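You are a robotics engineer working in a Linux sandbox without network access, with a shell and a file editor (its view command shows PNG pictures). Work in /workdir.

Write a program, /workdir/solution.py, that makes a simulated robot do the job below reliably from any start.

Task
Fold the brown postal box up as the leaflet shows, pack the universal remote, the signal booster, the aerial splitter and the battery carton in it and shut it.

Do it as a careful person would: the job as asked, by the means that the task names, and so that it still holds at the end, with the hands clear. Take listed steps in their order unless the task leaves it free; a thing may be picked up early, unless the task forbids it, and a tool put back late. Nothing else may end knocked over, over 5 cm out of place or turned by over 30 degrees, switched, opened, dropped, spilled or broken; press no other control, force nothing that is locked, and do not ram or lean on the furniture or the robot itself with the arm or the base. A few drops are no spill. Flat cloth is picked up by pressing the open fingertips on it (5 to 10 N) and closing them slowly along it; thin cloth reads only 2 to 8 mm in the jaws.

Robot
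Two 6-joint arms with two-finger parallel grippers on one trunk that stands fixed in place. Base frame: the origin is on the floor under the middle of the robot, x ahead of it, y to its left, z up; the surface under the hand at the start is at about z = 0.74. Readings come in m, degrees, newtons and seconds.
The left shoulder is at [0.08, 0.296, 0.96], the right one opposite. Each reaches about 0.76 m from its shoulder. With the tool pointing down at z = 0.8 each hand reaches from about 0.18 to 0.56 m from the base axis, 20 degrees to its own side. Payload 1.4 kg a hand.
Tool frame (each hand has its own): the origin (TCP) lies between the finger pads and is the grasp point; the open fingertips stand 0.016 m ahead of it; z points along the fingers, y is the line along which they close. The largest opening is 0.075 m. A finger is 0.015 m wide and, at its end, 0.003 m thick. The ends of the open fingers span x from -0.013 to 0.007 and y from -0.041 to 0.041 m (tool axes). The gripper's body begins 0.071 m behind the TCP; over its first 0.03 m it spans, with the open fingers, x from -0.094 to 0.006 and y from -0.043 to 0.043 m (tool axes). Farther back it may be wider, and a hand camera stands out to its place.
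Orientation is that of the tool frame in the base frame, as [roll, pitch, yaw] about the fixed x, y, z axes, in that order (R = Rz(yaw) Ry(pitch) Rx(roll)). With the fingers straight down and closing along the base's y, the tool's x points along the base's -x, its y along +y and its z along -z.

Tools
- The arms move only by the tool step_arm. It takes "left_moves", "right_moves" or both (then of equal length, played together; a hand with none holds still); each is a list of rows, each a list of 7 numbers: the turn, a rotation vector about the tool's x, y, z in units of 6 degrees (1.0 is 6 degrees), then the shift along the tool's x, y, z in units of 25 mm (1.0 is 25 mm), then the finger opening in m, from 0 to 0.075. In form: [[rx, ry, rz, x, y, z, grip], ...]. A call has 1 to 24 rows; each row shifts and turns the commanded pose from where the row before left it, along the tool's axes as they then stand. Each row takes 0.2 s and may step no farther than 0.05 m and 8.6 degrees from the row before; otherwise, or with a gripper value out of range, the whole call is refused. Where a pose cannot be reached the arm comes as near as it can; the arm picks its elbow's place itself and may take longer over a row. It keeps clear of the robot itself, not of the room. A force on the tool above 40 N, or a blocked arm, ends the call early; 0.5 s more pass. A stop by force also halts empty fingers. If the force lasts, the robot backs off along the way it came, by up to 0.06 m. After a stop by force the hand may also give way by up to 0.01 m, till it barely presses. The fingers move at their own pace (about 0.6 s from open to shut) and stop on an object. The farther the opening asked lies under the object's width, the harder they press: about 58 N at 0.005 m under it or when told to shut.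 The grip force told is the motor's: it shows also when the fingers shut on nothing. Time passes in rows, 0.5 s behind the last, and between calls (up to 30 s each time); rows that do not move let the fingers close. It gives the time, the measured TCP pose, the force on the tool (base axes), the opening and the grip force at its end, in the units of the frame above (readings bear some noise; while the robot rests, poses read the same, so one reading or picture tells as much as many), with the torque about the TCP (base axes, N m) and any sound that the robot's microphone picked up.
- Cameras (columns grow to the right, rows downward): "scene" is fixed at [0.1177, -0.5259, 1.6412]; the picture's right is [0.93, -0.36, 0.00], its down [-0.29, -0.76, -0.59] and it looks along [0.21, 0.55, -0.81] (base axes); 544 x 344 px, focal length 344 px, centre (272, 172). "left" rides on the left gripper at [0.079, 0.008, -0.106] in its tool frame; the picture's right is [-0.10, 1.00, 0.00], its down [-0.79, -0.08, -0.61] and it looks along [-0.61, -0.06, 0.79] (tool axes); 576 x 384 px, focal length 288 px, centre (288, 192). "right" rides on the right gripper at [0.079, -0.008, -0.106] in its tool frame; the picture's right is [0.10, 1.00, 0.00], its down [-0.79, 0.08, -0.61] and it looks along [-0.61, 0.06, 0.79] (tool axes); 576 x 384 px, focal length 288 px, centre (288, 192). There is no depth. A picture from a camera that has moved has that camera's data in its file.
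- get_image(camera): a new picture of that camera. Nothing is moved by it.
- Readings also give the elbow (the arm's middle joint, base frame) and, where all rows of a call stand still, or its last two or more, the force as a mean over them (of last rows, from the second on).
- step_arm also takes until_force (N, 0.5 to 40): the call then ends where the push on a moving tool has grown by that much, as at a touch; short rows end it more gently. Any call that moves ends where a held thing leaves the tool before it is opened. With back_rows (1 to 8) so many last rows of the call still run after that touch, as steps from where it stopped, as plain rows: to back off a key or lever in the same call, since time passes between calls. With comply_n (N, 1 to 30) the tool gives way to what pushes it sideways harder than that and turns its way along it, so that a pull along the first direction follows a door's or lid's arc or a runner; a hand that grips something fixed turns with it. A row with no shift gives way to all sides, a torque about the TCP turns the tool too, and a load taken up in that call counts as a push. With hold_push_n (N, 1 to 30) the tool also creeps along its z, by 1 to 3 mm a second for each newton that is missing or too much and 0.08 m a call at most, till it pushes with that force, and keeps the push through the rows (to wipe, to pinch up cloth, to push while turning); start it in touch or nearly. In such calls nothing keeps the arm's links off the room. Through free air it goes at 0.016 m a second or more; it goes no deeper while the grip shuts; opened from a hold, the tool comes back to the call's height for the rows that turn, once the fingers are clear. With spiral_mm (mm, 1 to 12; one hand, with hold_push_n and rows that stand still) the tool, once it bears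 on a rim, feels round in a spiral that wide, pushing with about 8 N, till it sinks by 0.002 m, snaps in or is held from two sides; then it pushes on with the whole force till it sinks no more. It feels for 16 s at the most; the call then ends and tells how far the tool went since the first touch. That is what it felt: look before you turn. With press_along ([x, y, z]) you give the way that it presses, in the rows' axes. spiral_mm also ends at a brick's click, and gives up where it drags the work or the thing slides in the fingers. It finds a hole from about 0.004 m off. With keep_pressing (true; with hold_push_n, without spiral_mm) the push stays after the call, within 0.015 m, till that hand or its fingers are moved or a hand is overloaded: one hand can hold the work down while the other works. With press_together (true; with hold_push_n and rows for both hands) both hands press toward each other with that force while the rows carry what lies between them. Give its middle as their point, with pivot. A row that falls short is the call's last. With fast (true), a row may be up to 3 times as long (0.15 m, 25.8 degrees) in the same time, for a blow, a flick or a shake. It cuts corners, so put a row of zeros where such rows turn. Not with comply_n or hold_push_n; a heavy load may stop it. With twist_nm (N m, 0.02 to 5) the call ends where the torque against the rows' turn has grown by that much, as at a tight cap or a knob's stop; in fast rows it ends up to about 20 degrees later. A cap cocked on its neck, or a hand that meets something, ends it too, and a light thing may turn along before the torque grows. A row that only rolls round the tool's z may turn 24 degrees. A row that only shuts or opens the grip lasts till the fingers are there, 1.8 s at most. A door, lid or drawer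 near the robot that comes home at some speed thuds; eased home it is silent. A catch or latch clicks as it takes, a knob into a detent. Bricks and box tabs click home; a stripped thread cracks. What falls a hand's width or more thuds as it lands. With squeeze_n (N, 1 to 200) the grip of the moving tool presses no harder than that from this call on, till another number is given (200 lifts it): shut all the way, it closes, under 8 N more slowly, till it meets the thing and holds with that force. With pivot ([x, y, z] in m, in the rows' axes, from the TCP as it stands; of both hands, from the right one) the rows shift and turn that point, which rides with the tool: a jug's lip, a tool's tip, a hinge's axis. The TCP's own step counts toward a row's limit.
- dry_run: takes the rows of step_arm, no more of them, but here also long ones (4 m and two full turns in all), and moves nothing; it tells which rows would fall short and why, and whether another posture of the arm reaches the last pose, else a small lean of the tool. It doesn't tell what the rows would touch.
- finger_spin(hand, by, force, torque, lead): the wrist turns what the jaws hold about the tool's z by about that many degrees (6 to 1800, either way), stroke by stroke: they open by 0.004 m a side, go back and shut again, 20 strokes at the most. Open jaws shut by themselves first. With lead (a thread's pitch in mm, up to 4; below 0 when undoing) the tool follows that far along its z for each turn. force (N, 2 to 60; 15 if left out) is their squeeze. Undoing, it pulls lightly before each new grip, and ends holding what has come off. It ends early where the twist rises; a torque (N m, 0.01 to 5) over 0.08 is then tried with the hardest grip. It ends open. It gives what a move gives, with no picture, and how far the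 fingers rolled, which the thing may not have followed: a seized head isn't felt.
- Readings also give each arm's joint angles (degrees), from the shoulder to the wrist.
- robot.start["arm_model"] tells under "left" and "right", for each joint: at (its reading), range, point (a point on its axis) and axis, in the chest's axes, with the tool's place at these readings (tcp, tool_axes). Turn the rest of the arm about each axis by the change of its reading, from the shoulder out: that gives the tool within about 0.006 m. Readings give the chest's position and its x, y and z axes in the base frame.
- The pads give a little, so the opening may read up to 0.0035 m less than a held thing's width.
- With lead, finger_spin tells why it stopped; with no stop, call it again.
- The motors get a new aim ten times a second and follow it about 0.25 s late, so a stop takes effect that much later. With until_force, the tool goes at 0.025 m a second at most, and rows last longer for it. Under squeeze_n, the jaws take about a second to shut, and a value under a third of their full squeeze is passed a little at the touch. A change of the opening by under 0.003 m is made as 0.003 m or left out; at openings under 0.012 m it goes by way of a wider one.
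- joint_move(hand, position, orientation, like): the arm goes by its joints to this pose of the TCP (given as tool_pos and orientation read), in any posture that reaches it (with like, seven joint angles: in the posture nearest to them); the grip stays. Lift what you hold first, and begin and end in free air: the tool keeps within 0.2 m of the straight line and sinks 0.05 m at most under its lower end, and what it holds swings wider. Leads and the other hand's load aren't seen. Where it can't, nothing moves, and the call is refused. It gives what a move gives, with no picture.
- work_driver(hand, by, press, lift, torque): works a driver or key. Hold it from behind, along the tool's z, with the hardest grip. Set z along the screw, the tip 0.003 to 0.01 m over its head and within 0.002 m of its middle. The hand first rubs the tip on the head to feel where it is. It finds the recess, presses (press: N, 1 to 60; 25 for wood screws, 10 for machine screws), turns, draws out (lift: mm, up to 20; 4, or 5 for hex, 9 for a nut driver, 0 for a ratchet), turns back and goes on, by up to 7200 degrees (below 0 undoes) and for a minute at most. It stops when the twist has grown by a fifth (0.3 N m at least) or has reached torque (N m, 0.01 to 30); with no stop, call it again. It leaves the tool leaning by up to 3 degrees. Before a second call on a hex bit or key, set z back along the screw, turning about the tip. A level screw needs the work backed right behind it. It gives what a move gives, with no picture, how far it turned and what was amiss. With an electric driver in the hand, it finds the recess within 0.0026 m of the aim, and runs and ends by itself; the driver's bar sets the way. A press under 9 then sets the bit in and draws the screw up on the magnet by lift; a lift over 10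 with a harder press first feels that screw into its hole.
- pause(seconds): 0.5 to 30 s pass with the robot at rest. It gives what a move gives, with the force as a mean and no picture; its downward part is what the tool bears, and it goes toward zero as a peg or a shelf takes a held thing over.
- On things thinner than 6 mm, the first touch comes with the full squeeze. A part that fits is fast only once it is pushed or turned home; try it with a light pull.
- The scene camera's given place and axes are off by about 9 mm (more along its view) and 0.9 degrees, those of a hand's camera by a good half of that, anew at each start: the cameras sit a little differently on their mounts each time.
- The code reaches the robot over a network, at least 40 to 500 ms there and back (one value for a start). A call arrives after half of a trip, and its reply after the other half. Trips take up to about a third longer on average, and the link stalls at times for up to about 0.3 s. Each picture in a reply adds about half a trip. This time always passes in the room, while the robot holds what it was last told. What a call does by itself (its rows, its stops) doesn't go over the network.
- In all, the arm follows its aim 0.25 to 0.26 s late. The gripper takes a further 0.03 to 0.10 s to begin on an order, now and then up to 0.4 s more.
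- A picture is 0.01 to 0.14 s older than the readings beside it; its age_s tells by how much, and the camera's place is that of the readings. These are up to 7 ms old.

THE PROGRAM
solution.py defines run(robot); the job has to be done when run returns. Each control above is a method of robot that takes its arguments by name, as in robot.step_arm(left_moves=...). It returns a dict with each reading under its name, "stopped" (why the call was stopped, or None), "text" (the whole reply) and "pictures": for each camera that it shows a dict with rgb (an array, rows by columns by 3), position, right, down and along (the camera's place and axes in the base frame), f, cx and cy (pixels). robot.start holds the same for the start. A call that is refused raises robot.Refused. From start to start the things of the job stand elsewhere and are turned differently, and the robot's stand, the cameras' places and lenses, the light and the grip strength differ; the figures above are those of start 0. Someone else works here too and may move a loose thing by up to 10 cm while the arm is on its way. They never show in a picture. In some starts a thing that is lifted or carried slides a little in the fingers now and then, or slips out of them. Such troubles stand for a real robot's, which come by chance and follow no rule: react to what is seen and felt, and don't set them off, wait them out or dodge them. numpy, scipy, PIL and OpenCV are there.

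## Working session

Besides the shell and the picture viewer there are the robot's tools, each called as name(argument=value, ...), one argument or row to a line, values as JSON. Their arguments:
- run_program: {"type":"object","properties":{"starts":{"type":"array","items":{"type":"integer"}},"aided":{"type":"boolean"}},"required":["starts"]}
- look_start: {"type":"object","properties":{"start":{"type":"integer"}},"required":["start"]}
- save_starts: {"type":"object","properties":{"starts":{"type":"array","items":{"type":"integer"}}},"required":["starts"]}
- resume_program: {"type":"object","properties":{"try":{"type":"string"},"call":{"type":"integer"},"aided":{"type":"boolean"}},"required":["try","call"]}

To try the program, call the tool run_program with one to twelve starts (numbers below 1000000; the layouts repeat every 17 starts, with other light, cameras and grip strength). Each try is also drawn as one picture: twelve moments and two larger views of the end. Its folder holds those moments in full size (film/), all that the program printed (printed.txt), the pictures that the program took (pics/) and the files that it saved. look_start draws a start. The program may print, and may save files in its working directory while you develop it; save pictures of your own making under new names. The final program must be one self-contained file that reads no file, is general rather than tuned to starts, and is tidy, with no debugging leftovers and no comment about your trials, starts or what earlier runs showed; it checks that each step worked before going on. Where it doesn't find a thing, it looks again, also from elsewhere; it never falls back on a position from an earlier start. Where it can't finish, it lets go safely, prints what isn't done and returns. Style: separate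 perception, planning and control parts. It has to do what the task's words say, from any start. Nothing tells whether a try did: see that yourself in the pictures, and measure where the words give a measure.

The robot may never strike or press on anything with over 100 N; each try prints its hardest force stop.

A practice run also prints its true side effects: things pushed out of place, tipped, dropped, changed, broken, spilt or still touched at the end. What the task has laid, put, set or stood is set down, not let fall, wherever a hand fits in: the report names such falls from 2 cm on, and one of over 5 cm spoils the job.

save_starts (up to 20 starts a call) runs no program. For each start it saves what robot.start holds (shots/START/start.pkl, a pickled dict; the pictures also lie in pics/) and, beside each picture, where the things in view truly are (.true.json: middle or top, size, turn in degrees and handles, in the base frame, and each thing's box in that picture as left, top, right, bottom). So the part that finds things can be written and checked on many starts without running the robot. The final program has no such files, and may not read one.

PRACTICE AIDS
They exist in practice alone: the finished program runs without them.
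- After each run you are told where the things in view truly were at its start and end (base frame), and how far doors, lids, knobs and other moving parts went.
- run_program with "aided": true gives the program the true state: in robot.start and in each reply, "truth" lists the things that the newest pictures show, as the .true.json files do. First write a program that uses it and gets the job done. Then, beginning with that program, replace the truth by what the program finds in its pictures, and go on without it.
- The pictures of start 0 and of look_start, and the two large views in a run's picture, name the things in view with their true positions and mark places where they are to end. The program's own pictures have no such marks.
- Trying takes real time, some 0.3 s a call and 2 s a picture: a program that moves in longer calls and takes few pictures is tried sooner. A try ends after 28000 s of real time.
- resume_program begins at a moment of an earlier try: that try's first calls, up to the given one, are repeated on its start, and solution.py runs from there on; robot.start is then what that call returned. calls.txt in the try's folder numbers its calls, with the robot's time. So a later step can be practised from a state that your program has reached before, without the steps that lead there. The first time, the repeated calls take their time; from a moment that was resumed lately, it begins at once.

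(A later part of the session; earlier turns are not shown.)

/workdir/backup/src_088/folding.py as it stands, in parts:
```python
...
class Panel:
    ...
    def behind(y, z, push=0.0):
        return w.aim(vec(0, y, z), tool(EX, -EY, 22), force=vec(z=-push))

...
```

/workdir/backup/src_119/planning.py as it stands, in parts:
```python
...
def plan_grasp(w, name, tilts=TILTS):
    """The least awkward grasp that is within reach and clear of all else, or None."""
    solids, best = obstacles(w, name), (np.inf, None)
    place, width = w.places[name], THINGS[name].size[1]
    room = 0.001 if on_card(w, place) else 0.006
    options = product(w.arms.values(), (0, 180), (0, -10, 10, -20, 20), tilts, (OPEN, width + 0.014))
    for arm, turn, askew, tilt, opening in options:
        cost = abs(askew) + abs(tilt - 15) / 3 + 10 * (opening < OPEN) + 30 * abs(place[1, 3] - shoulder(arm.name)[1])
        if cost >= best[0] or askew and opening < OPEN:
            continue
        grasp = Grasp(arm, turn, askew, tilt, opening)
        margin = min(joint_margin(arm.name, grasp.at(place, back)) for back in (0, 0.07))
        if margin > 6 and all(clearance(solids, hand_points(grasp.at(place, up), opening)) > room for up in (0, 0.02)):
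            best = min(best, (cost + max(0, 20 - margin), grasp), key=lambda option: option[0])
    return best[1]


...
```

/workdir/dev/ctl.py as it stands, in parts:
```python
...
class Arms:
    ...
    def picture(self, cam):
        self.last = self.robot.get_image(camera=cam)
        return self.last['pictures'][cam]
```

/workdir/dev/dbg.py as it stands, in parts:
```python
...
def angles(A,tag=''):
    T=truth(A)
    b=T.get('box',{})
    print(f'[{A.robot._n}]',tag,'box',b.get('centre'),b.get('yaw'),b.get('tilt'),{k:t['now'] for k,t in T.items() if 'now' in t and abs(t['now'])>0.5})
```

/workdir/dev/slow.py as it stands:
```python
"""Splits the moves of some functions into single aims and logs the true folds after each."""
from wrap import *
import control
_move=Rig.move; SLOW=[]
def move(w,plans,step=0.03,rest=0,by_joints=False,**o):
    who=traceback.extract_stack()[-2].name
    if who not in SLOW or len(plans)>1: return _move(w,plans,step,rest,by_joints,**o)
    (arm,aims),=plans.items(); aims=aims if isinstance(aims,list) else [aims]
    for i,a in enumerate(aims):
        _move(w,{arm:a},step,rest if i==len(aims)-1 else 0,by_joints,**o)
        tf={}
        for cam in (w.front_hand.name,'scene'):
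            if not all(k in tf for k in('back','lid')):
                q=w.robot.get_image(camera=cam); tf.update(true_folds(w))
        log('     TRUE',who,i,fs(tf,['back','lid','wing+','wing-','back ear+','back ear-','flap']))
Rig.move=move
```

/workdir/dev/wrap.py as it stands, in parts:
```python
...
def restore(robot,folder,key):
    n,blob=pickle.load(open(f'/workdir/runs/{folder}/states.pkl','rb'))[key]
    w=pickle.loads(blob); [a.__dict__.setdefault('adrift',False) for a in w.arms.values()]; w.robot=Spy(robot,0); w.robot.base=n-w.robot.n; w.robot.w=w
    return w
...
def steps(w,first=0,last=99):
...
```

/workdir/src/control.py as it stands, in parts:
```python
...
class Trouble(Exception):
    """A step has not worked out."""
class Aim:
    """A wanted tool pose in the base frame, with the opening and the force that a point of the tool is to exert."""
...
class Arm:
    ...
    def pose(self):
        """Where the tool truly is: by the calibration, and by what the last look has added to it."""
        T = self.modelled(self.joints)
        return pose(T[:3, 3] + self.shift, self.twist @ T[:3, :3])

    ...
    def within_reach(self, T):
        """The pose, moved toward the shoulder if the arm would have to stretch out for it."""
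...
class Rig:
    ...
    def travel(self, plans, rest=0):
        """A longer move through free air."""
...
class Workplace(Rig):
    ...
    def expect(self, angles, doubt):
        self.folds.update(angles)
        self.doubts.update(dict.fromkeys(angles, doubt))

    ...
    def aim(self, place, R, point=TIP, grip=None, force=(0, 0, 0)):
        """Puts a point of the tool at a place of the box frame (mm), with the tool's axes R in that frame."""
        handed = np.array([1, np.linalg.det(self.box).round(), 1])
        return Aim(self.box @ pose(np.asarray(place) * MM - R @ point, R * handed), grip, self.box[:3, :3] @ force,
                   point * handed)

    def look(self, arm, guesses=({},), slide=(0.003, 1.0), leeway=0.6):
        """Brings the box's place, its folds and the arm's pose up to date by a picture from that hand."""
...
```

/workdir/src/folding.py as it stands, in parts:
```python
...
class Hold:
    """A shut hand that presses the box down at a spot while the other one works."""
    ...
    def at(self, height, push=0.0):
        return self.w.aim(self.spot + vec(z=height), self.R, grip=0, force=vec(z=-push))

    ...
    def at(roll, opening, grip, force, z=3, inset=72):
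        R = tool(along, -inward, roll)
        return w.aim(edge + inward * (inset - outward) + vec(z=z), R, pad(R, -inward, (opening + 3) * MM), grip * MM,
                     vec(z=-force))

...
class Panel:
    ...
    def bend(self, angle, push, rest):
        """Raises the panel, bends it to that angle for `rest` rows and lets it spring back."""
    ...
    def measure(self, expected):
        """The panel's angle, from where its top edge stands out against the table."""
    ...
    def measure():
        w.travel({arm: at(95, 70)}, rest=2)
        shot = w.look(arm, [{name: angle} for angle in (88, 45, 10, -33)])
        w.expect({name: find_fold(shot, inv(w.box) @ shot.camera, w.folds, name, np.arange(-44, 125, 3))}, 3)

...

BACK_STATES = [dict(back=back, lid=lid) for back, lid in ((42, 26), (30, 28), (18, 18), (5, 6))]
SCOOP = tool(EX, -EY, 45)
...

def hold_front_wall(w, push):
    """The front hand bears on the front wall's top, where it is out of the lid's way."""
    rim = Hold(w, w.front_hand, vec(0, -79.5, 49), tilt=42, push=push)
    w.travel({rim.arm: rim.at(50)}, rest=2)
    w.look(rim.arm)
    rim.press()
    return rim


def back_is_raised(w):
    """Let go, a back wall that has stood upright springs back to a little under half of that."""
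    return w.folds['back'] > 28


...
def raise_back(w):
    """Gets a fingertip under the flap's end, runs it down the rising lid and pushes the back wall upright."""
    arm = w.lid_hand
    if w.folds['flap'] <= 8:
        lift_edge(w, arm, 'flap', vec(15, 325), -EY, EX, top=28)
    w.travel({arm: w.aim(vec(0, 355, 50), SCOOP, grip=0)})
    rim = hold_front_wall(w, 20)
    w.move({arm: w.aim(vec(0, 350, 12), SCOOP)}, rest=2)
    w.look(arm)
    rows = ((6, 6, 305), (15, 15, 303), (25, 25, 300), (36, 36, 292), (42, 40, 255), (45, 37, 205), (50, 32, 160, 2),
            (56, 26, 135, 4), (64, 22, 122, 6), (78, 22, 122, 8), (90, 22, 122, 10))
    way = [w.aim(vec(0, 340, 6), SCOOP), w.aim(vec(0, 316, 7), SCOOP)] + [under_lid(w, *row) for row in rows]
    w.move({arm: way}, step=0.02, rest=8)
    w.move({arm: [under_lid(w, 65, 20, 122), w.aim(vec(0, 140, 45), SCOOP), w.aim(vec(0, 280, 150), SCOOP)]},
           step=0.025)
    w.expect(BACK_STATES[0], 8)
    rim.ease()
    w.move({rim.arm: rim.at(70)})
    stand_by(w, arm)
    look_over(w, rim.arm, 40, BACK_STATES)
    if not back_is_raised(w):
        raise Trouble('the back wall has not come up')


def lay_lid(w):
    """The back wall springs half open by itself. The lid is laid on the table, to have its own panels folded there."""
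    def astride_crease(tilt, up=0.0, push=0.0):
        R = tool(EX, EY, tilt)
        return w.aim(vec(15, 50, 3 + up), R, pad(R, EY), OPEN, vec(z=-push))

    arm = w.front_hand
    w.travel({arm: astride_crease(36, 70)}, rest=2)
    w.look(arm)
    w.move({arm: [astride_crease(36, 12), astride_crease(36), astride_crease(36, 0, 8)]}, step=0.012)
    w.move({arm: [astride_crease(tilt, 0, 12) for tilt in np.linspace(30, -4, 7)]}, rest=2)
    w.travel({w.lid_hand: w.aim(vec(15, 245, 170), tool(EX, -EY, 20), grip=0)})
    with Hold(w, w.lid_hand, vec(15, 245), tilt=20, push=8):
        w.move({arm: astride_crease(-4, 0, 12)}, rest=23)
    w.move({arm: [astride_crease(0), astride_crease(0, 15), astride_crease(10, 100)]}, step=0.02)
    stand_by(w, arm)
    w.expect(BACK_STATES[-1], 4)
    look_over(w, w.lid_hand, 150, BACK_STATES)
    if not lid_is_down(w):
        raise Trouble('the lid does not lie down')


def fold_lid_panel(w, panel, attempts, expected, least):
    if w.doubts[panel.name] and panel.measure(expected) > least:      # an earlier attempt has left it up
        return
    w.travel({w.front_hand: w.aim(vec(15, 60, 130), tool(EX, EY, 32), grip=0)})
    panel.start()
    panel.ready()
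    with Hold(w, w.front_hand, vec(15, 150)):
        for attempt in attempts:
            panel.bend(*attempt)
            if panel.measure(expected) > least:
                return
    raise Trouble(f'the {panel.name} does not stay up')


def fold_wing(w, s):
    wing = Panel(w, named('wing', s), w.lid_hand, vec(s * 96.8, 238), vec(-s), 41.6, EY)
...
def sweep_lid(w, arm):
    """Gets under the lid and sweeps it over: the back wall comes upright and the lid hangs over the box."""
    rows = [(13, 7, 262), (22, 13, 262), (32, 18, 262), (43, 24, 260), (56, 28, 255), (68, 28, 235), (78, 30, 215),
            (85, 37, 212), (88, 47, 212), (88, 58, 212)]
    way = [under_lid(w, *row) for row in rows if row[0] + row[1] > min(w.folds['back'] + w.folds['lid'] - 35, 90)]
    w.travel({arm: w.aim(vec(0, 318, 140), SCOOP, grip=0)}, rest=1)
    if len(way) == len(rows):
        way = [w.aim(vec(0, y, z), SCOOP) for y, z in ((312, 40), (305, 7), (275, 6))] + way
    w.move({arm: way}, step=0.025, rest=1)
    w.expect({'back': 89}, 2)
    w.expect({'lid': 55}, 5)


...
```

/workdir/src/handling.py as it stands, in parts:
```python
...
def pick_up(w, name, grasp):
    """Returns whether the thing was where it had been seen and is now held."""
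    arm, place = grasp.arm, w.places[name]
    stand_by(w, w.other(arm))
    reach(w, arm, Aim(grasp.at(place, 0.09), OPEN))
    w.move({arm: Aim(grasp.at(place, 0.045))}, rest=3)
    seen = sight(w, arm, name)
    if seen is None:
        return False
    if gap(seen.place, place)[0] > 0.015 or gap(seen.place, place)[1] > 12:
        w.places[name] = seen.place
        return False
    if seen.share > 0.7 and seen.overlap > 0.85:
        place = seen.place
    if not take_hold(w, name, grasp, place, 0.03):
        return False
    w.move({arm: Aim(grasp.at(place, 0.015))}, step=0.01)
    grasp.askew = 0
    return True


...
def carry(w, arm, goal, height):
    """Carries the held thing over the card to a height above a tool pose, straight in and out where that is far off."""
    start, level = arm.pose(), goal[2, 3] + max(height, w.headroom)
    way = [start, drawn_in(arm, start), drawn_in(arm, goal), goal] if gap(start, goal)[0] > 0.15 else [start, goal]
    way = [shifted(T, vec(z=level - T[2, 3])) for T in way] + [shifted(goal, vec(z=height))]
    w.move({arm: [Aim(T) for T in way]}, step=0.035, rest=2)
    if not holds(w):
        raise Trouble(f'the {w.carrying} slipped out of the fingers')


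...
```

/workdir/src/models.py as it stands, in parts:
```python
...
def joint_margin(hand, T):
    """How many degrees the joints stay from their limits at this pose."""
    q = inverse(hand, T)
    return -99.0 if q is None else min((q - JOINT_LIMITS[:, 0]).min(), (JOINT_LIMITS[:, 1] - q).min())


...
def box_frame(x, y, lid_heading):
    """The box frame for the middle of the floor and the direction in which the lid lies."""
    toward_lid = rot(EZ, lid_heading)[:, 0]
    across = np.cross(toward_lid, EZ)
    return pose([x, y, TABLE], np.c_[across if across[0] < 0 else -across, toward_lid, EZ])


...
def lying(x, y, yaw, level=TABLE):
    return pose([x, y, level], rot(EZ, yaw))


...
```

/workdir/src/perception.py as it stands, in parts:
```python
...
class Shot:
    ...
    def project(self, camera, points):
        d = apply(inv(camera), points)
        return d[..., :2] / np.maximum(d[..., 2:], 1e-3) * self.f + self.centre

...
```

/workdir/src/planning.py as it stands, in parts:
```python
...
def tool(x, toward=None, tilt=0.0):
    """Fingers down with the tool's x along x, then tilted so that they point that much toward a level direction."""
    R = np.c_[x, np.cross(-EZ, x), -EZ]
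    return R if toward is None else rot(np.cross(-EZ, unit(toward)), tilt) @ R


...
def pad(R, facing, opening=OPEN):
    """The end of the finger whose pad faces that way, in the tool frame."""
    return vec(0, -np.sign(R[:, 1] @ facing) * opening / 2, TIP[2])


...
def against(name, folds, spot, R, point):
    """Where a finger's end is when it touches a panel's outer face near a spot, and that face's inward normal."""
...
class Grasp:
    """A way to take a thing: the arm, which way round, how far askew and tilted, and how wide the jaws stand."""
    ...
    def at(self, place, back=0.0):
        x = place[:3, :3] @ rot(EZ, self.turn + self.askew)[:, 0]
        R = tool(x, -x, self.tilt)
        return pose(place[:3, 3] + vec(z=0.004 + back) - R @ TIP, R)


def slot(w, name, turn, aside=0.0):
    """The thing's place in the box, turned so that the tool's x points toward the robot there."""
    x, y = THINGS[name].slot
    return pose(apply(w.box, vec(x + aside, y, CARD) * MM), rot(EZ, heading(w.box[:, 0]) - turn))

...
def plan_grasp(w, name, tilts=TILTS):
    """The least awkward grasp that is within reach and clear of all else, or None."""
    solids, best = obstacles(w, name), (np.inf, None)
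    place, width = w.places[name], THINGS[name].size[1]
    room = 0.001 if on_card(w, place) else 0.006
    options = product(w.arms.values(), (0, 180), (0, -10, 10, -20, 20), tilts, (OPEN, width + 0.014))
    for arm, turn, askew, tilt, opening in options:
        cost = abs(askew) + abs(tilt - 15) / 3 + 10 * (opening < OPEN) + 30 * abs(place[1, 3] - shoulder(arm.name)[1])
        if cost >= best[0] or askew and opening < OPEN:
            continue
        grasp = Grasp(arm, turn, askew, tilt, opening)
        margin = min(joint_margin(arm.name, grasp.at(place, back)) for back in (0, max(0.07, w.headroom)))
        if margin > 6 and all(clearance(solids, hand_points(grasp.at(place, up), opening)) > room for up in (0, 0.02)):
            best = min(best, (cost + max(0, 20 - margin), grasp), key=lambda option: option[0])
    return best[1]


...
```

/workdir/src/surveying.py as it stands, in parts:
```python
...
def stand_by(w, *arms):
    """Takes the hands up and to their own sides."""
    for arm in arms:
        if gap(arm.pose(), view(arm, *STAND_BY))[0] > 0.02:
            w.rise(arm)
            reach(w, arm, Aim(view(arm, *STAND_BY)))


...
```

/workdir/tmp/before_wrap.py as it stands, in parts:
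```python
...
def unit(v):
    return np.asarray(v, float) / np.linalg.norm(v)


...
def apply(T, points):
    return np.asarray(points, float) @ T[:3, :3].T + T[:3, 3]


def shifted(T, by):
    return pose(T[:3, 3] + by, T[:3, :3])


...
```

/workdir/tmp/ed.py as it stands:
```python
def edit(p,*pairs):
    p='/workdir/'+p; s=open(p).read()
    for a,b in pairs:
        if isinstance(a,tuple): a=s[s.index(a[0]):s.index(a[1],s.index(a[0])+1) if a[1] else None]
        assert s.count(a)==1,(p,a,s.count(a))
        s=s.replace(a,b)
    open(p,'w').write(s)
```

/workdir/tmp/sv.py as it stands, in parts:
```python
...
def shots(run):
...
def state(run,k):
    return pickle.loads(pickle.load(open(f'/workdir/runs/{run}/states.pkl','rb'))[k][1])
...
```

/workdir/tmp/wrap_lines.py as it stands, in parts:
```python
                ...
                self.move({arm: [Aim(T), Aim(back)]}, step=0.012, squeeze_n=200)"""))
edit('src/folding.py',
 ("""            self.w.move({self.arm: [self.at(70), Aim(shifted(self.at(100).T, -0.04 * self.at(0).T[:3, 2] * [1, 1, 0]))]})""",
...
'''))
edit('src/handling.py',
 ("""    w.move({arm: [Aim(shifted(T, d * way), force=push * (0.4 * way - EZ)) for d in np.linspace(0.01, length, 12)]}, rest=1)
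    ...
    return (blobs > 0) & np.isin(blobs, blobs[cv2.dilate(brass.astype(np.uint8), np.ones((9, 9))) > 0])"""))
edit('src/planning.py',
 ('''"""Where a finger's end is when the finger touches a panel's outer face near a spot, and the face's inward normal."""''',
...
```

```bash
cd /workdir && echo 231; tmp/lg 127_start231 | awk '/== .* 13 folding/,/\[458\]/' | cut -c1-150; echo 223; tmp/lg 127_start223 | awk '/== .* 13 folding/,/\[445\]/' | cut -c1-150; echo 211; tmp/lg 127_start211 | awk '/== .* 9 raising/,/== .* 10 lay/' | cut -c1-170
```

```text
231
== [442] t734 13 folding the lid's flap: box(402,-22,92) wing+=101 lid=6 back=6 flap=67 wing-=98
 [445] t738 locate/rise 1 l p[389.7 194.6 115.4] F[-2. 1. -0.] o74.5 
 [446] t741 locate/reach 9 l p[349.3 405.6 131.6] F[4. 1. 0.] o74.5 
 [447] SIGHT l universal remote q74.8 ov0.96 sh1.00 moved [ 1.3 -1.3] err [1.7 2.9]
 [448] t742 pick_up/reach 3 l p[373. 415.7 113.3] F[ 4. 1. -0.] o74.5 
 [449] t744 pack/pick_up 5 l p[373.6 416.6 70.1] F[-2. -2. 2.] o74.5 
 [450] SIGHT l universal remote q70.6 ov0.97 sh0.90 moved [-2.2 -0.7] err [-0.5 2.2]
 [451] t746 pick_up/take_hold 8 l p[373.6 416. 24.8] F[ 0. -0. 2.] o74.5 
 [452] t750 pick_up/take_hold 4 l p[374.2 417.1 24.6] F[-1. -0. 2.] o41.8 G22 
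 [453] t750 pack/pick_up 2 l p[374.3 417.7 36.5] F[-0. -0. -4.] o41.8 G21 
 [454] t756 put_in_box/carry 22 l p[399.7 -86.2 99.8] F[-4. 6. -1.] o41.8 G22 
 [455] LOOK l sup 0 ag 81 shift [0. 0. 0.] dbox [0. 0.] boxerr [ 63.6 337.7] -7.5 | true flap=67 wing+=101 lid=11 wing-=98 back=11 
TROUBLE packing the universal remote: the box is not where, or not as, it was last seen [('put_in_box', 162), ('look', 55)]
 [456] t761 set_down/carry 22 l p[374.1 418.4 59.6] F[0. 0. 1.] o41.8 G22 
 [457] t763 free_hands/set_down 6 l p[371.4 418.4 42. ] F[1. 1. 6.] o40.3 stopped in row 6 (left hand): the force on the tool passed its limit at 43 N
TROUBLE freeing the hands: stopped in row 6 (left hand): the force on the tool passed its limit at 43 N (the readings are from after the stop); the co
 [458] t765 set_down/carry 7 l p[369.3 414.3 61.5] F[-1. 0. 2.] o0.0 
223
== [417] t724 13 folding the lid's flap: box(398,8,-89) flap=65 wing+=100 lid=6 back=2 wing-=98
 [420] t727 locate/rise 1 l p[ 394.8 -112.1 118.4] F[ 2. -0. -1.] o0.0 
 [421] t731 locate/reach 18 l p[541.8 339.8 136.9] F[-6. -1. -1.] o75.1 
 [422] SIGHT l universal remote q35.9 ov0.81 sh1.00 moved [0.3 2.1] err [ 4.5 -0.7]
 [423] t734 pick_up/reach 6 l p[613.6 358. 121.1] F[-7. -2. -1.] o75.1 
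 [424] t735 pack/pick_up 5 l p[613.5 357.6 75.1] F[-1. -0. 2.] o75.1 
 [425] SIGHT l universal remote q50.6 ov0.87 sh1.00 moved [ 56.1 -27.1] err [-3.1 -0.3]
 [426] t737 locate/rise 2 l p[612.3 358.4 116.6] F[ 5. -0. -0.] o75.1 
 [427] t739 locate/reach 8 l p[540.3 318.4 136.2] F[ 6. 1. -0.] o75.1 
 [428] SIGHT l universal remote q25.1 ov0.79 sh1.00 moved [ 3.5 -1.3] err [ 0.4 -1.6]
 [429] t740 locate/rise 1 l p[535.6 318.3 136.9] F[ 6. -0. -1.] o75.1 
 [430] t742 locate/reach 7 l p[542.7 318. 174.8] F[-0. -0. -3.] o75.1 
 [431] SIGHT l universal remote q30.8 ov0.83 sh1.00 moved [1.1 0.4] err [ 1.5 -1.1]
 [432] t744 locate/rise 1 l p[537.5 319.1 174.8] F[6. 1. 1.] o75.1 
 [433] t746 locate/reach 7 l p[541.5 318.9 138.7] F[-5. -1. 0.] o75.1 
 [434] SIGHT l universal remote q23.6 ov0.77 sh1.00 moved [-2.4 0.1] err [-0.9 -1. ]
 [435] t747 locate/rise 1 l p[535.9 319.3 138.7] F[6. 0. 0.] o75.1 
 [436] t749 locate/reach 7 l p[542.3 316.3 173.4] F[-0. -0. -3.] o75.1 
 [437] SIGHT l universal remote q30.5 ov0.82 sh1.00 moved [ 1.9 -1.7] err [ 1. -2.7]
 [438] t751 pick_up/reach 4 l p[671.2 332.3 122.7] F[-8. -1. -1.] o75.1 
 [439] t753 set_aside/pick_up 5 l p[671. 330.3 80.9] F[1. 1. 2.] o75.1 
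 [440] SIGHT l universal remote q2.1 ov0.93 sh0.40 moved [-17.8 12. ] err [-16.8 9.2]
 [441] t754 locate/rise 2 l p[662.3 332.5 124.9] F[9. 0. 0.] o75.1 
 [442] t756 locate/reach 7 l p[544.4 329.5 137.9] F[-1. -1. -1.] o75.1 
 [443] SIGHT l universal remote q30.3 ov0.82 sh1.00 moved [ 16.8 -12. ] err [ 0.1 -2.8]
 [444] t758 pick_up/reach 4 l p[672.6 330. 122.4] F[ 2. -0. 0.] o75.1 
 [445] t760 set_aside/pick_up 5 l p[670.1 328.7 77.5] F[0. 0. 2.] o75.1 
211
== [306] t508 9 raising the back wall: box(402,1,-90) flap=22 lid=26 back=39
 [307] t512 lay_lid 14 l p[386.5 -64.9 109.7] F[-4. 3. 1.] o75.0 
 [308] LOOK l sup 63 ag 0 shift [0.7 0.2 0.4] dbox [2. 0.3] boxerr [0.7 0.2] 0.8 | true lid=26 back=39 flap=22 
 [309] t515 lay_lid 9 l p[383.5 -64.4 38.7] F[-1. 3. 14.] o74.6 
TROUBLE laying the lid down: the left arm cannot reach [ 0.4 -0.1 0.8] [('move', 153), ('track', 69)]
 [310] t516 free_hands/withdraw 3 l p[383.5 -64.4 38.6] F[-2. 3. 12.] o74.6 r p[ 288.9 -346. 198.3] F[ 2. -0. -0.] o0.0 
 [311] t518 free_hands/withdraw 7 l p[384.7 -31.5 85. ] F[ 3. -3. -2.] o75.0 
 [312] t519 free_hands/rise 3 l p[387.7 -32.9 157.9] F[ 0. -1. -1.] o75.0 r p[ 286.8 -344.5 196.5] F[ 3. -1. 1.] o0.0 
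 [315] t526 look_closely/look_over 10 r p[297.9 -93.1 218.9] F[-3. -3. -2.] o75.0 
 [316] LOOK r sup 266 ag 0 shift [ 0.1 -0.2 -0.7] dbox [ 3.5 -16.6] boxerr [-2.5 -0.8] 0.4 | true flap=22 lid=40 back=59 
 [319] t532 look_closely/look_over 12 l p[295.2 38.5 220.7] F[-5. 4. -1.] o75.0 
 [320] LOOK l sup 232 ag 0 shift [-0. -0. 0.6] dbox [ 0.3 -1.2] boxerr [-1.4 -0.8] 0.2 | true flap=22 lid=27 back=40 
 [323] t540 lay_lid 13 l p[369. -45.1 109.3] F[-5. 3. 1.] o75.0 
 [324] LOOK l sup 68 ag 0 shift [0.6 0.2 0.2] dbox [1.7 0.8] boxerr [ 0.4 -0. ] 0.4 | true lid=27 back=40 flap=22 
 [325] t543 lay_lid 9 l p[366.5 -44.8 39.1] F[-0. 2. 12.] o74.6 
 [326] t545 lay_lid 9 l p[362.9 -64.4 20.8] F[-1. 8. 18.] o74.6 
 [327] t546 lay_lid 4 r p[ 340.6 -227.3 182. ] F[-3. 0. -1.] o0.0 
 [328] t548 lay_lid/__enter__ 3 r p[ 337.5 -224.9 89. ] F[-0. -0. 1.] o0.0 
 [329] t549 __enter__/press 3 r p[ 337.7 -224.7 25.9] F[ 0. -0. 3.] o0.0 
 [330] t550 __enter__/press 4 r p[ 340.4 -224.2 14.9] F[-0. -2. 11.] o0.0 
 [331] t556 lay_lid 24 l p[362.8 -64.5 20.9] F[ 0. 5. 18.] o74.6 
 [332] t557 __exit__/ease 2 r p[ 343.1 -223.7 21.4] F[ 1. -0. -3.] o0.0 
 [333] t558 lay_lid/__exit__ 4 r p[ 344.2 -236.6 110.6] F[ 1. 0. -2.] o0.0 
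 [334] t560 lay_lid 7 l p[367.5 -60.8 123.3] F[ 4. -4. -1.] o75.0 
 [337] t566 lay_lid/look_over 7 r p[ 278.8 -124.5 218.2] F[-0. -1. -1.] o74.6 
 [338] LOOK r sup 273 ag 0 shift [-0.1 -0.2 -1. ] dbox [-2. 1.4] boxerr [-1.5 0.3] -0.0 | true lid=6 back=5 flap=22 
== [340] t570 10 laying the lid down: box(396,17,-99) flap=22 lid=6 back=5
```

```bash
cd /workdir && cat tmp/sv.py | head -30; tmp/lg 127_start223 | awk '/\[445\]/,/\[520\]/' | grep -E "SIGHT|TROUBLE|fetch|take_hold" | cut -c1-150; grep -n "def find_thing" -B45 -A50 src/perception.py | sed -n 1,120p
```

```text
import sys; sys.path.insert(0,'/workdir/src')
from job import *
import os
if os.path.exists("/workdir/tmp/v.png"): os.remove("/workdir/tmp/v.png")
import pickle
np.set_printoptions(precision=1,suppress=True,linewidth=200)
def shots(run):
    S={s.n:s for s in pickle.load(open(f'/workdir/runs/{run}/shots.pkl','rb'))}
    for s in S.values():
        if s.rgb.ndim==1: s.rgb=cv2.imdecode(s.rgb,1)[...,::-1].copy()
    try: W=state(run,max(pickle.load(open(f'/workdir/runs/{run}/states.pkl','rb'))))
    except Exception: W=None
    for s in S.values():
        if not hasattr(s,'hidden') and s.name in SIDE: s.hidden=filled_in(W.arms[s.name].hidden)
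    return S
def state(run,k):
    return pickle.loads(pickle.load(open(f'/workdir/runs/{run}/states.pkl','rb'))[k][1])
def tile(ims,cols,out,scale=1):
    ims=[cv2.resize(i,None,fx=scale,fy=scale,interpolation=cv2.INTER_AREA) for i in ims]
    while len(ims)%cols: ims.append(ims[0]*0)
    cv2.imwrite(out,np.vstack([np.hstack(ims[i:i+cols]) for i in range(0,len(ims),cols)])[...,::-1])
if __name__=='__main__':
    ims=[]
    for a in sys.argv[3:]:
        run,ns=a.split(':'); S=shots(run)
        for n in ns.split(','):
            im=S[int(n)].rgb.copy(); cv2.putText(im,f'{run[4:]} {n}',(5,18),0,.6,(255,255,0),2); ims.append(im)
    tile(ims,int(sys.argv[1]),'/workdir/tmp/v.png',float(sys.argv[2]))
 [446] SIGHT l universal remote none
 [449] SIGHT l universal remote q26.2 ov0.80 sh1.00 moved [ 1. -0.] err [ 1.1 -2.8]
 [452] SIGHT l universal remote q30.5 ov0.82 sh1.00 moved [0.4 1. ] err [ 1.5 -1.8]
 [455] SIGHT l universal remote none
 [458] SIGHT l universal remote q27.1 ov0.80 sh1.00 moved [-0.8 -1.6] err [ 0.7 -3.4]
 [461] SIGHT l universal remote q31.7 ov0.83 sh1.00 moved [1.3 1.8] err [ 2. -1.6]
 [464] SIGHT l universal remote none
 [467] SIGHT l universal remote q27.5 ov0.80 sh1.00 moved [-1.4 -1.4] err [ 0.6 -2.9]
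 [470] SIGHT l universal remote none
 [473] SIGHT l universal remote q26.8 ov0.80 sh1.00 moved [0.9 0.3] err [ 1.5 -2.6]
 [476] SIGHT l universal remote q31.8 ov0.83 sh1.00 moved [0.2 1.2] err [ 1.7 -1.4]
 [479] SIGHT l universal remote none
 [482] SIGHT l universal remote q30.2 ov0.82 sh1.00 moved [-1.4 -1.9] err [ 0.3 -3.3]
 [485] SIGHT l universal remote none
 [488] SIGHT l universal remote q28.9 ov0.81 sh1.00 moved [1.8 1.3] err [ 2.1 -2. ]
 [491] SIGHT l universal remote none
TROUBLE packing the universal remote: cannot take hold of the universal remote []
 [507] SIGHT l universal remote q27.7 ov0.80 sh1.00 moved [-4.2 -0.4] err [-2.1 -2.4]
 [510] SIGHT l universal remote q27.4 ov0.80 sh1.00 moved [ 0.4 -1.4] err [-1.6 -3.8]
 [513] SIGHT l universal remote q1.7 ov0.87 sh0.40 moved [-14.9 16.7] err [-16.6 12.9]
 [516] SIGHT l universal remote q29.7 ov0.82 sh1.00 moved [ 17.5 -15.6] err [ 0.9 -2.6]
 [519] SIGHT l universal remote none
365-    if name == 'battery carton':
366-        return r > 2.1 * np.maximum(g, b)
367-    if name == 'aerial splitter':
368-        count, blobs = cv2.connectedComponents(((g > 0.7 * r) & (r > 0.9 * g) & (g > 2.0 * b)).astype(np.uint8))
369-        label_hue = np.r_[9, ndimage.median(g / r, blobs, np.arange(1, count + 1))[:-1]]
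370-        return g / r > np.maximum(label_hue - 0.04, 0.77)[blobs]      # the brass connectors are a little redder
371-    if name == 'signal booster':
372-        return (b > 2.5 * r) & (b > 1.45 * g)
373-    brightness = (r + g + b) / shot.level
374-    brown, blue = (r > 1.3 * b) & (r < 1.7 * g) & (r > 1.08 * g) & (g < 2.2 * b), (b > 1.45 * r) & (b < 3 * r) & (b > g)
375-    body = ~brown & (~blue & (brightness < 0.75) & (r < 1.3 * g) & (b < 1.45 * r) | (brightness < 0.25)) & ~shot.hidden
376-    return body | ~brown & ~blue & (cv2.morphologyEx(body.astype(np.uint8), cv2.MORPH_CLOSE, np.ones((19, 19))) > 0)
377-
378-
379-def bare_metal(shot):
380-    """The grey areas that border on brass."""
381-    rgb = shot.colours(0.5) + 4
382-    r, g, b = np.moveaxis(rgb, -1, 0)
383-    grey = (np.ptp(rgb, axis=2) < 0.17 * g) & (r + g + b > shot.level)
384-    _, blobs = cv2.connectedComponents(cv2.morphologyEx(grey.astype(np.uint8), cv2.MORPH_OPEN, np.ones((3, 3))))
385-    brass = (g > 0.6 * r) & (r > g) & (g > 2.0 * b) & (r > 0.3 * shot.level)
386-    return (blobs > 0) & np.isin(blobs, blobs[cv2.dilate(brass.astype(np.uint8), np.ones((9, 9))) > 0])
387-
388-
389-def is_remote(shot, blob, blind):
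390-    """Whether a dark blob has red, green and pale keys and lies on the table or the card."""
391-    r, g, b = (shot.colours(0.5)[blob] / shot.level).T
392-    keys = (r - np.maximum(g, b) > 0.08, g - np.maximum(r, b) > 0.03, np.minimum(r, np.minimum(g, b)) > 0.28)
393-    grown = [cv2.dilate(blob.astype(np.uint8), np.ones((k, k))) > 0 for k in (7, 13)]
394-    around = np.logical_or(*shot.card_and_table())[grown[1] & ~grown[0] & ~blind]
395-    return all(0.002 < key.mean() < 0.4 for key in keys) and around.sum() > 0.4 * len(around)
396-
397-
398-def on_table(place):
399-    return 120 < place[0] < 950 and abs(place[1]) < 700
400-
401-
402-class Sighting:
403-    """Where a thing lies, how well its shape fitted, the share of it that was in view and its area in pixels."""
404-
405-    def __init__(self, overlap, place, share, area):
406-        self.overlap, self.place, self.share = overlap, place, min(share, 1.0)
407-        self.quality = np.sqrt(area) * (overlap * self.share) ** 4
408-
409-
410:def find_thing(shot, name, hidden, level=TABLE):
411-    """The best sighting in one picture of a thing that lies flat at that level, or None."""
412-    seen = find_shape(shot, name, thing_mask(shot, name), THINGS[name].seen, hidden, level)
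413-    if seen is None and name == 'aerial splitter':      # it may have fallen on its label
414-        seen = find_shape(shot, name, bare_metal(shot), block(26, 48, 9, 17), hidden, level)
415-    return seen
416-
417-
418-def find_shape(shot, name, mask, shape, hidden, level):
419-    """Fits a lying block to the blobs of a mask."""
420-    blind = hidden.copy()
421-    blind[[0, -1]] = blind[:, [0, -1]] = True
422-    near_blind = cv2.dilate(blind.astype(np.uint8), np.ones((5, 5))) > 0
423-    mask = (mask & ~blind).astype(np.uint8)
424-    mask = cv2.morphologyEx(mask, cv2.MORPH_CLOSE, np.ones((1, 1) if name == 'aerial splitter' else (5, 5)))
425-    if name == 'universal remote':      # the card's cut edges are as dark, but thin
426-        mask = cv2.morphologyEx(ndimage.binary_fill_holes(mask).astype(np.uint8), cv2.MORPH_OPEN, np.ones((7, 7)))
427-
428-    def hull(x):
429-        corners = shot.project(shot.camera, apply(lying(x[0] * MM, x[1] * MM, x[2], level), shape))
430-        return cv2.convexHull(corners.astype(np.float32))[:, 0], corners
431-
432-    def filled(polygon):
433-        return cv2.fillConvexPoly(np.zeros_like(mask), np.round(polygon * 16).astype(np.int32), 1, shift=4) > 0
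434-
435-    def residuals(x):
436-        corners = hull(x)[1]
437-        a = corners[cv2.convexHull(corners.astype(np.float32), returnPoints=False)[:, 0]]
438-        sides = np.roll(a, -1, 0) - a
439-        normals = sides[:, ::-1] * [1, -1] / np.linalg.norm(sides, axis=1)[:, None]
440-        return np.r_[((rim[:, None] - a) * normals).sum(2).max(1) + 0.5, (x - guess) / 30]
441-
442-    best = None
443-    for contour in cv2.findContours(mask, cv2.RETR_EXTERNAL, cv2.CHAIN_APPROX_NONE)[0]:
444-        if len(contour) < 16:
445-            continue
446-        pixels = contour[:, 0]
447-        rays = shot.rays(shot.camera, pixels)
448-        if rays[:, 2].max() > -0.2:
449-            continue
450-        spots = shot.camera[:2, 3] + rays[:, :2] * (level + shape[:, 2].mean() - shot.camera[2, 3]) / rays[:, 2:]
451-        middle, size, angle = cv2.minAreaRect((spots / MM).astype(np.float32))
452-        if not 0.5 < max(size) * MM / np.ptp(shape, axis=0).max() < 2.2:
453-            continue
454-        blob = filled(cv2.convexHull(pixels)[:, 0]) & ~blind
455-        rim = pixels[~near_blind[pixels[:, 1], pixels[:, 0]]][::max(1, len(pixels) // 120)]
456-        if len(rim) < 12 or not on_table(middle) or name == 'universal remote' and not is_remote(shot, blob, blind):
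457-            continue
458-        for turn in (0, 45, 90, 135):
459-            guess = x = np.array([*middle, angle + turn])
460-            for scale in (4.0, 1.0):
```

```bash
cd /workdir && python tmp/sv.py 2 0.8 127_start223:425,440,443,446
```

```text
(no output)
```

View /workdir/tmp/v.png

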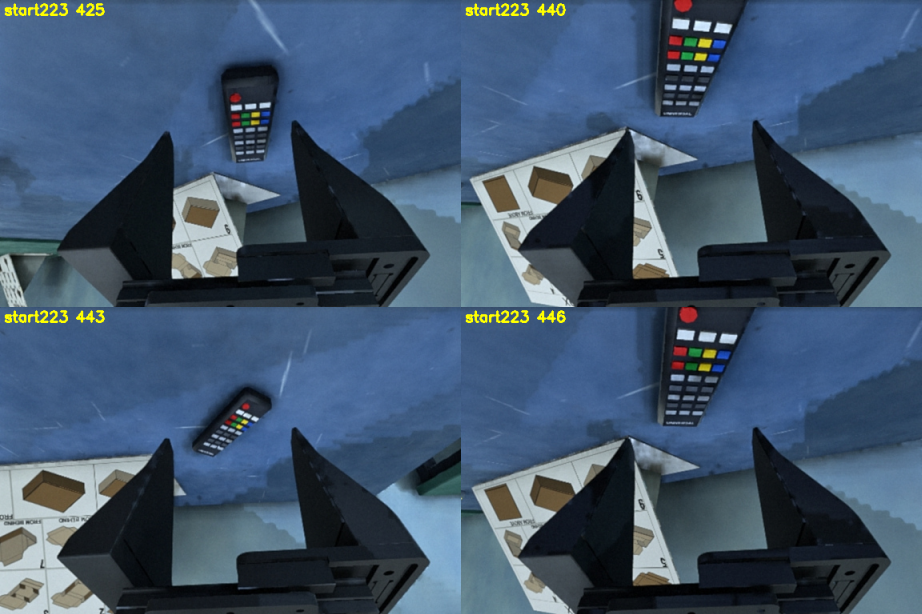

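```bash
cd /workdir && cat > tmp/g1.py <<'EOF'
import sys; sys.path.insert(0,'/workdir/tmp')
from sv import *
w=state('127_start223',14); arm=w.arms['left']; S=shots('127_start223'); sh=S[440]
place=lying(0.62,0.3,0)
for tilt in (5,15,20,25,30,35):
    out=[]
    for back in (0,0.01,0.02,0.03,0.04,0.05):
        g=Grasp(arm,180,0,tilt,OPEN); T=shifted(g.at(place,0.045),vec(-back)); cam=T@arm.mount
        px=sh.project(cam,apply(place,THINGS['universal remote'].seen)); out.append('%4.0f..%3.0f'%(px[:,1].min(),px[:,1].max()))
    print(tilt,out)
print('lay_lid margins')
for bx,by in ((0.40,0.0),(0.425,0.0),(0.43,-0.015)):
    w.box=box_frame(bx,by,-90)
    for x in (15,40,55):
        row=[]
        for tilt in (36,20,12,6,0,-4):
            R=tool(EX,EY,tilt); a=w.aim(vec(x,50,3),R,pad(R,EY),OPEN); row.append(round(joint_margin('left',a.T)))
        print(bx,by,x,row)
print('scoop margins')
for bx,by in ((0.38,0.05),(0.40,0.0),(0.425,0.0)):
    w.box=box_frame(bx,by,-90)
    for tilt in (45,58,66):
        R=tool(EX,-EY,tilt)
        print(bx,by,tilt,[round(joint_margin('right',w.aim(vec(0,y,z),R).T)) for y,z in((316,7),(280,90),(225,155),(160,70),(120,25),(84,40),(280,110))])
EOF
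python tmp/g1.py
```

```text
5 [' -18..214', '   7..223', '  30..231', '  51..239', '  70..246', '  87..253']
15 [' -36..197', '  -8..205', '  17..212', '  38..218', '  58..224', '  75..230']
20 [' -43..189', ' -14..196', '  11..202', '  33..208', '  53..213', '  70..218']
25 [' -50..180', ' -20..187', '   6..192', '  28..197', '  48..202', '  65..207']
30 [' -55..172', ' -24..177', '   2..182', '  24..187', '  44..191', '  60..195']
35 [' -58..163', ' -26..168', '  -1..173', '  21..177', '  40..181', '  56..184']
lay_lid margins
0.4 0.0 15 [60, 42, 29, 16, -99, -99]
0.4 0.0 40 [61, 50, 39, 28, 14, -2]
0.4 0.0 55 [61, 54, 44, 34, 22, 11]
0.425 0.0 15 [52, 32, 16, -10, -99, -99]
0.425 0.0 40 [60, 42, 29, 16, -99, -99]
0.425 0.0 55 [60, 47, 35, 24, 7, -99]
0.43 -0.015 15 [47, 24, 1, -99, -99, -99]
0.43 -0.015 40 [55, 35, 20, 0, -99, -99]
0.43 -0.015 55 [60, 41, 27, 13, -99, -99]
scoop margins
0.38 0.05 45 [44, 37, 34, 44, 45, 47, 33]
0.38 0.05 58 [32, 30, 30, 30, 32, 34, 26]
0.38 0.05 66 [21, 22, 23, 22, 24, 26, 19]
0.4 0.0 45 [32, 26, 24, 43, 43, 44, 22]
0.4 0.0 58 [17, 15, 18, 30, 30, 31, 12]
0.4 0.0 66 [5, 6, 11, 22, 22, 23, 3]
0.425 0.0 45 [28, 23, 21, 43, 43, 44, 19]
0.425 0.0 58 [13, 12, 15, 30, 30, 31, 9]
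0.425 0.0 66 [0, 2, 8, 22, 22, 23, -1]
```

```bash
cd /workdir && cat > tmp/e.py <<'EOF'
import sys; sys.path.insert(0,'/workdir/tmp')
from ed import edit
edit('src/folding.py',
(('BACK_STATES = [','def hold_front_wall('),'''BACK_STATES = [dict(back=back, lid=lid) for back, lid in ((40, 12), (36, 32), (22, 14), (5, 4))]


def scoop(w, y, z, tilt=45):
    """The lid hand's shut fingers, pointing toward the box from behind."""
    return w.aim(vec(0, y, z), tool(EX, -EY, tilt), grip=0)


def under_lid(w, back, lid, spot, tilt=45, push=1.0):
    """Those fingers on the outer face of the back wall, the lid or its flap, for these fold angles."""
    R, name = tool(EX, -EY, tilt), 'flap' if spot > 284 else 'lid' if spot > 131 else 'back'
    place, normal = against(name, {**w.folds, 'back': back, 'lid': lid}, (0, spot), R, TIP)
    return w.aim(place, R, grip=0, force=normal * push)


'''),
("return w.folds['back'] > 28","return w.folds['back'] > 32"),
('''    """Gets a fingertip under the flap's end, runs it down the rising lid and pushes the back wall upright."""
''','''    """Gets a fingertip under the flap's end, runs it down the rising lid and pushes the back wall upright.

    The hand lies flat and lifts the lid only as far as it must, or the lid's crease gives instead of the wall's.
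    """
'''),
("w.aim(vec(0, 355, 50), SCOOP, grip=0)","scoop(w, 355, 50)"),
("w.aim(vec(0, 350, 12), SCOOP)","scoop(w, 350, 12)"),
(("    rows = ((6, 6, 305)","    w.expect(BACK_STATES[0], 8)"),'''    lifting = ((6, 6, 305), (14, 13, 303, 48), (22, 20, 300, 53), (29, 26, 292, 57))
    running_down = ((30, 25, 250, 61), (32, 23, 200, 64), (36, 19, 155, 64, 2), (42, 13, 133, 64, 4))
    pushing = ((52, 10, 122, 62, 6), (65, 10, 122, 58, 6), (78, 10, 122, 55, 7), (90, 10, 122, 55, 8))
    way = [scoop(w, 340, 6), scoop(w, 316, 7)] + [under_lid(w, *row) for row in lifting + running_down + pushing]
    w.move({arm: way}, step=0.02, rest=8)
    w.move({arm: [under_lid(w, 65, 10, 122, 58), scoop(w, 140, 35, 62), scoop(w, 220, 70, 58), scoop(w, 300, 110)]},
           step=0.025)
'''),
("w.aim(vec(15, 50, 3 + up), R, pad(R, EY), OPEN, vec(z=-push))","w.aim(vec(40, 50, 3 + up), R, pad(R, EY), OPEN, vec(z=-push))"),
(("    w.move({arm: [astride_crease(tilt, 0, 12)","    stand_by(w, arm)\n    w.expect(BACK_STATES[-1]"),'''    w.move({arm: [astride_crease(tilt, 0, 12) for tilt in (30, 24, 18, 12)]}, rest=2)
    w.travel({w.lid_hand: scoop(w, 205, 170, 20)})
    with Hold(w, w.lid_hand, vec(15, 205), tilt=20, push=15):
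        w.move({arm: astride_crease(12, 0, 12)}, rest=23)
    w.move({arm: [astride_crease(12), astride_crease(12, 15), astride_crease(20, 100)]}, step=0.02)
'''),
("w.travel({arm: w.aim(vec(0, 318, 140), SCOOP, grip=0)}, rest=1)","w.travel({arm: scoop(w, 318, 140)}, rest=1)"),
("[w.aim(vec(0, y, z), SCOOP) for y, z in","[scoop(w, y, z) for y, z in"),
('''    with Hold(w, w.front_hand, vec(15, 150)):
        for attempt in attempts:
            panel.bend(*attempt)
            if panel.measure(expected) > least:
                return
    raise Trouble(f'the {panel.name} does not stay up')
''','''    with Hold(w, w.front_hand, vec(15, 150)):
        for attempt in attempts:
            panel.bend(*attempt)
            if panel.measure(expected) > least:
                break
    w.expect(BACK_STATES[-1], 4)      # the lid comes up a little once it is let go
    if w.folds[panel.name] <= least:
        raise Trouble(f'the {panel.name} does not stay up')
'''))
edit('src/planning.py',('for back in (0, max(0.07, w.headroom)))','for back in (0, 0.07))'),
('''        return pose(place[:3, 3] + vec(z=0.004 + back) - R @ TIP, R)
''','''        return pose(place[:3, 3] + vec(z=0.004 + back) - R @ TIP, R)

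    def view(self, place):
        """The pose for a last look. A steeply tilted hand stands back, to get the thing's near end in the picture."""
        T = self.at(place, 0.045)
        return shifted(T, unit(T[:3, 0] * [1, 1, 0]) * 0.002 * max(0, self.tilt - 15))
'''))
edit('src/handling.py',
("way = [shifted(T, vec(z=level - T[2, 3])) for T in way]","way = [arm.within_reach(shifted(T, vec(z=level - T[2, 3]))) for T in way]"),
("    w.move({arm: Aim(grasp.at(place, 0.045))}, rest=3)\n","    w.move({arm: Aim(grasp.view(place))}, rest=3)\n"))
EOF
python tmp/e.py && cat > solution.py <<'EOF'
import sys; sys.path.insert(0,'/workdir/dev')
from slow import *
def run(robot):
    job.ATTEMPTS=1
    SLOW.extend(['raise_back'])
    steps(restore(robot,'127_start235',9),9,10)
EOF
python -c "
import sys; sys.path.insert(0,'src')
from job import *"
```

```text
(no output)
```

resume_program(
  try="127_start235",
  call=287,
  aided=true,
)

```text
start 235: the program ran to its end; ended at 606 s after 100 calls; force stops 0; side effects: none; picture: runs/128_start235/film.png
truly, at the start (base frame, m): brown postal box middle [0.422, -0.027, 0.741], turned 158.0 degrees; universal remote middle [0.444, 0.287, 0.749], turned -119.0 degrees; brown postal box inside top [0.421, -0.028, 0.743], turned 158.0 degrees; signal booster middle [0.436, -0.39, 0.751], turned 3.0 degrees; aerial splitter middle [0.388, -0.526, 0.748], turned 155.0 degrees; battery carton middle [0.574, 0.4, 0.748], turned -130.0 degrees; brown postal box lid middle [0.343, -0.219, 0.741], turned to -0.0 degrees (shut 90.0, open 0.0); brown postal box back wall middle [0.382, -0.125, 0.741], turned to -0.0 degrees (shut 90.0, open 0.0); brown postal box right lid wing middle [0.235, -0.178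, 0.741], turned to 0.0 degrees (shut 90.0, open 0.0); brown postal box lid flap middle [0.307, -0.308, 0.741], turned to 0.0 degrees (shut 90.0, open 0.0); brown postal box left lid wing middle [0.45, -0.265, 0.741], turned to 0.0 degrees (shut 90.0, open 0.0); brown postal box right back ear middle [0.265, -0.077, 0.741], turned to 0.0 degrees (shut 90.0, open 0.0); brown postal box right side middle [0.305, 0.021, 0.741], turned to 0.0 degrees (shut 90.0, open 0.0); brown postal box left back ear middle [0.498, -0.172, 0.741], turned to 0.0 degrees (shut 90.0, open 0.0); brown postal box right front ear middle [0.346, 0.12, 0.741], turned to -0.0 degrees (shut 90.0, open 0.0); brown postal box left side middle [0.539, -0.074, 0.741], turned to 0.0 degrees (shut 90.0, open 0.0)
truly, at the end (base frame, m): brown postal box middle [0.399, 0.017, 0.741], turned -180.0 degrees; universal remote middle [0.444, 0.287, 0.749], turned -119.0 degrees; brown postal box inside top [0.399, 0.016, 0.743], turned -180.0 degrees; signal booster middle [0.442, -0.395, 0.751], turned 90.0 degrees; aerial splitter middle [0.388, -0.526, 0.748], turned 155.0 degrees; battery carton middle [0.574, 0.4, 0.748], turned -130.0 degrees; brown postal box lid flap middle [0.399, -0.283, 0.769], turned to 21.7 degrees (shut 90.0, open 0.0); brown postal box right lid wing middle [0.283, -0.193, 0.752], turned to 0.1 degrees (shut 90.0, open 0.0); brown postal box lid middle [0.399, -0.189, 0.751], turned to 5.4 degrees (shut 90.0, open 0.0); brown postal box wall top middle [0.399, 0.096, 0.791], turned to 88.7 degrees (shut 90.0, open 0.0); brown postal box inner wall middle [0.399, 0.092, 0.767], turned to 90.5 degrees (shut 90.0, open 0.0); brown postal box left lid wing middle [0.515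, -0.192, 0.752], turned to 0.1 degrees (shut 90.0, open 0.0); brown postal box right back ear middle [0.325, -0.061, 0.766], turned to 88.9 degrees (shut 90.0, open 0.0); brown postal box back wall middle [0.399, -0.089, 0.742], turned to 1.2 degrees (shut 90.0, open 0.0); brown postal box right side middle [0.297, 0.017, 0.766], turned to 89.2 degrees (shut 90.0, open 0.0); brown postal box left back ear middle [0.473, -0.063, 0.766], turned to 85.4 degrees (shut 90.0, open 0.0)
truly, parts that move: brown postal box lid turns from 90 (shut) to 0 (open) degrees: -0 at the start, -0 to 46.1 on the way, 5.4 at the end; brown postal box back wall turns from 90 (shut) to 0 (open) degrees: -0 at the start, -0.2 to 90.5 on the way, 1.2 at the end; brown postal box right lid wing turns from 90 (shut) to 0 (open) degrees: 0 at the start, 0 to 0.1 on the way, 0.1 at the end; brown postal box lid flap turns from 90 (shut) to 0 (open) degrees: 0 at the start, 0 to 50.1 on the way, 21.7 at the end; brown postal box left lid wing turns from 90 (shut) to 0 (open) degrees: 0 at the start, 0 to 0.1 on the way, 0.1 at the end; brown postal box right back ear turns from 90 (shut) to 0 (open) degrees: 0 at the start, -69 to 164.2 on the way, 88.9 at the end; brown postal box right side turns from 90 (shut) to 0 (open) degrees: 0 at the start, 0 to 158.1 on the way, 89.2 at the end; brown postal box left back ear turns from 90 (shut) to 0 (open) degrees: 0 at the start, -44.6 to 163 on the way, 85.4 at the end
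OK 10 [] flap=22 lid=5 fear+=90 rim=89 front=89 inner=90 bear+=89 back=1 side+=89 fear-=90 side-=89 bear-=85
```

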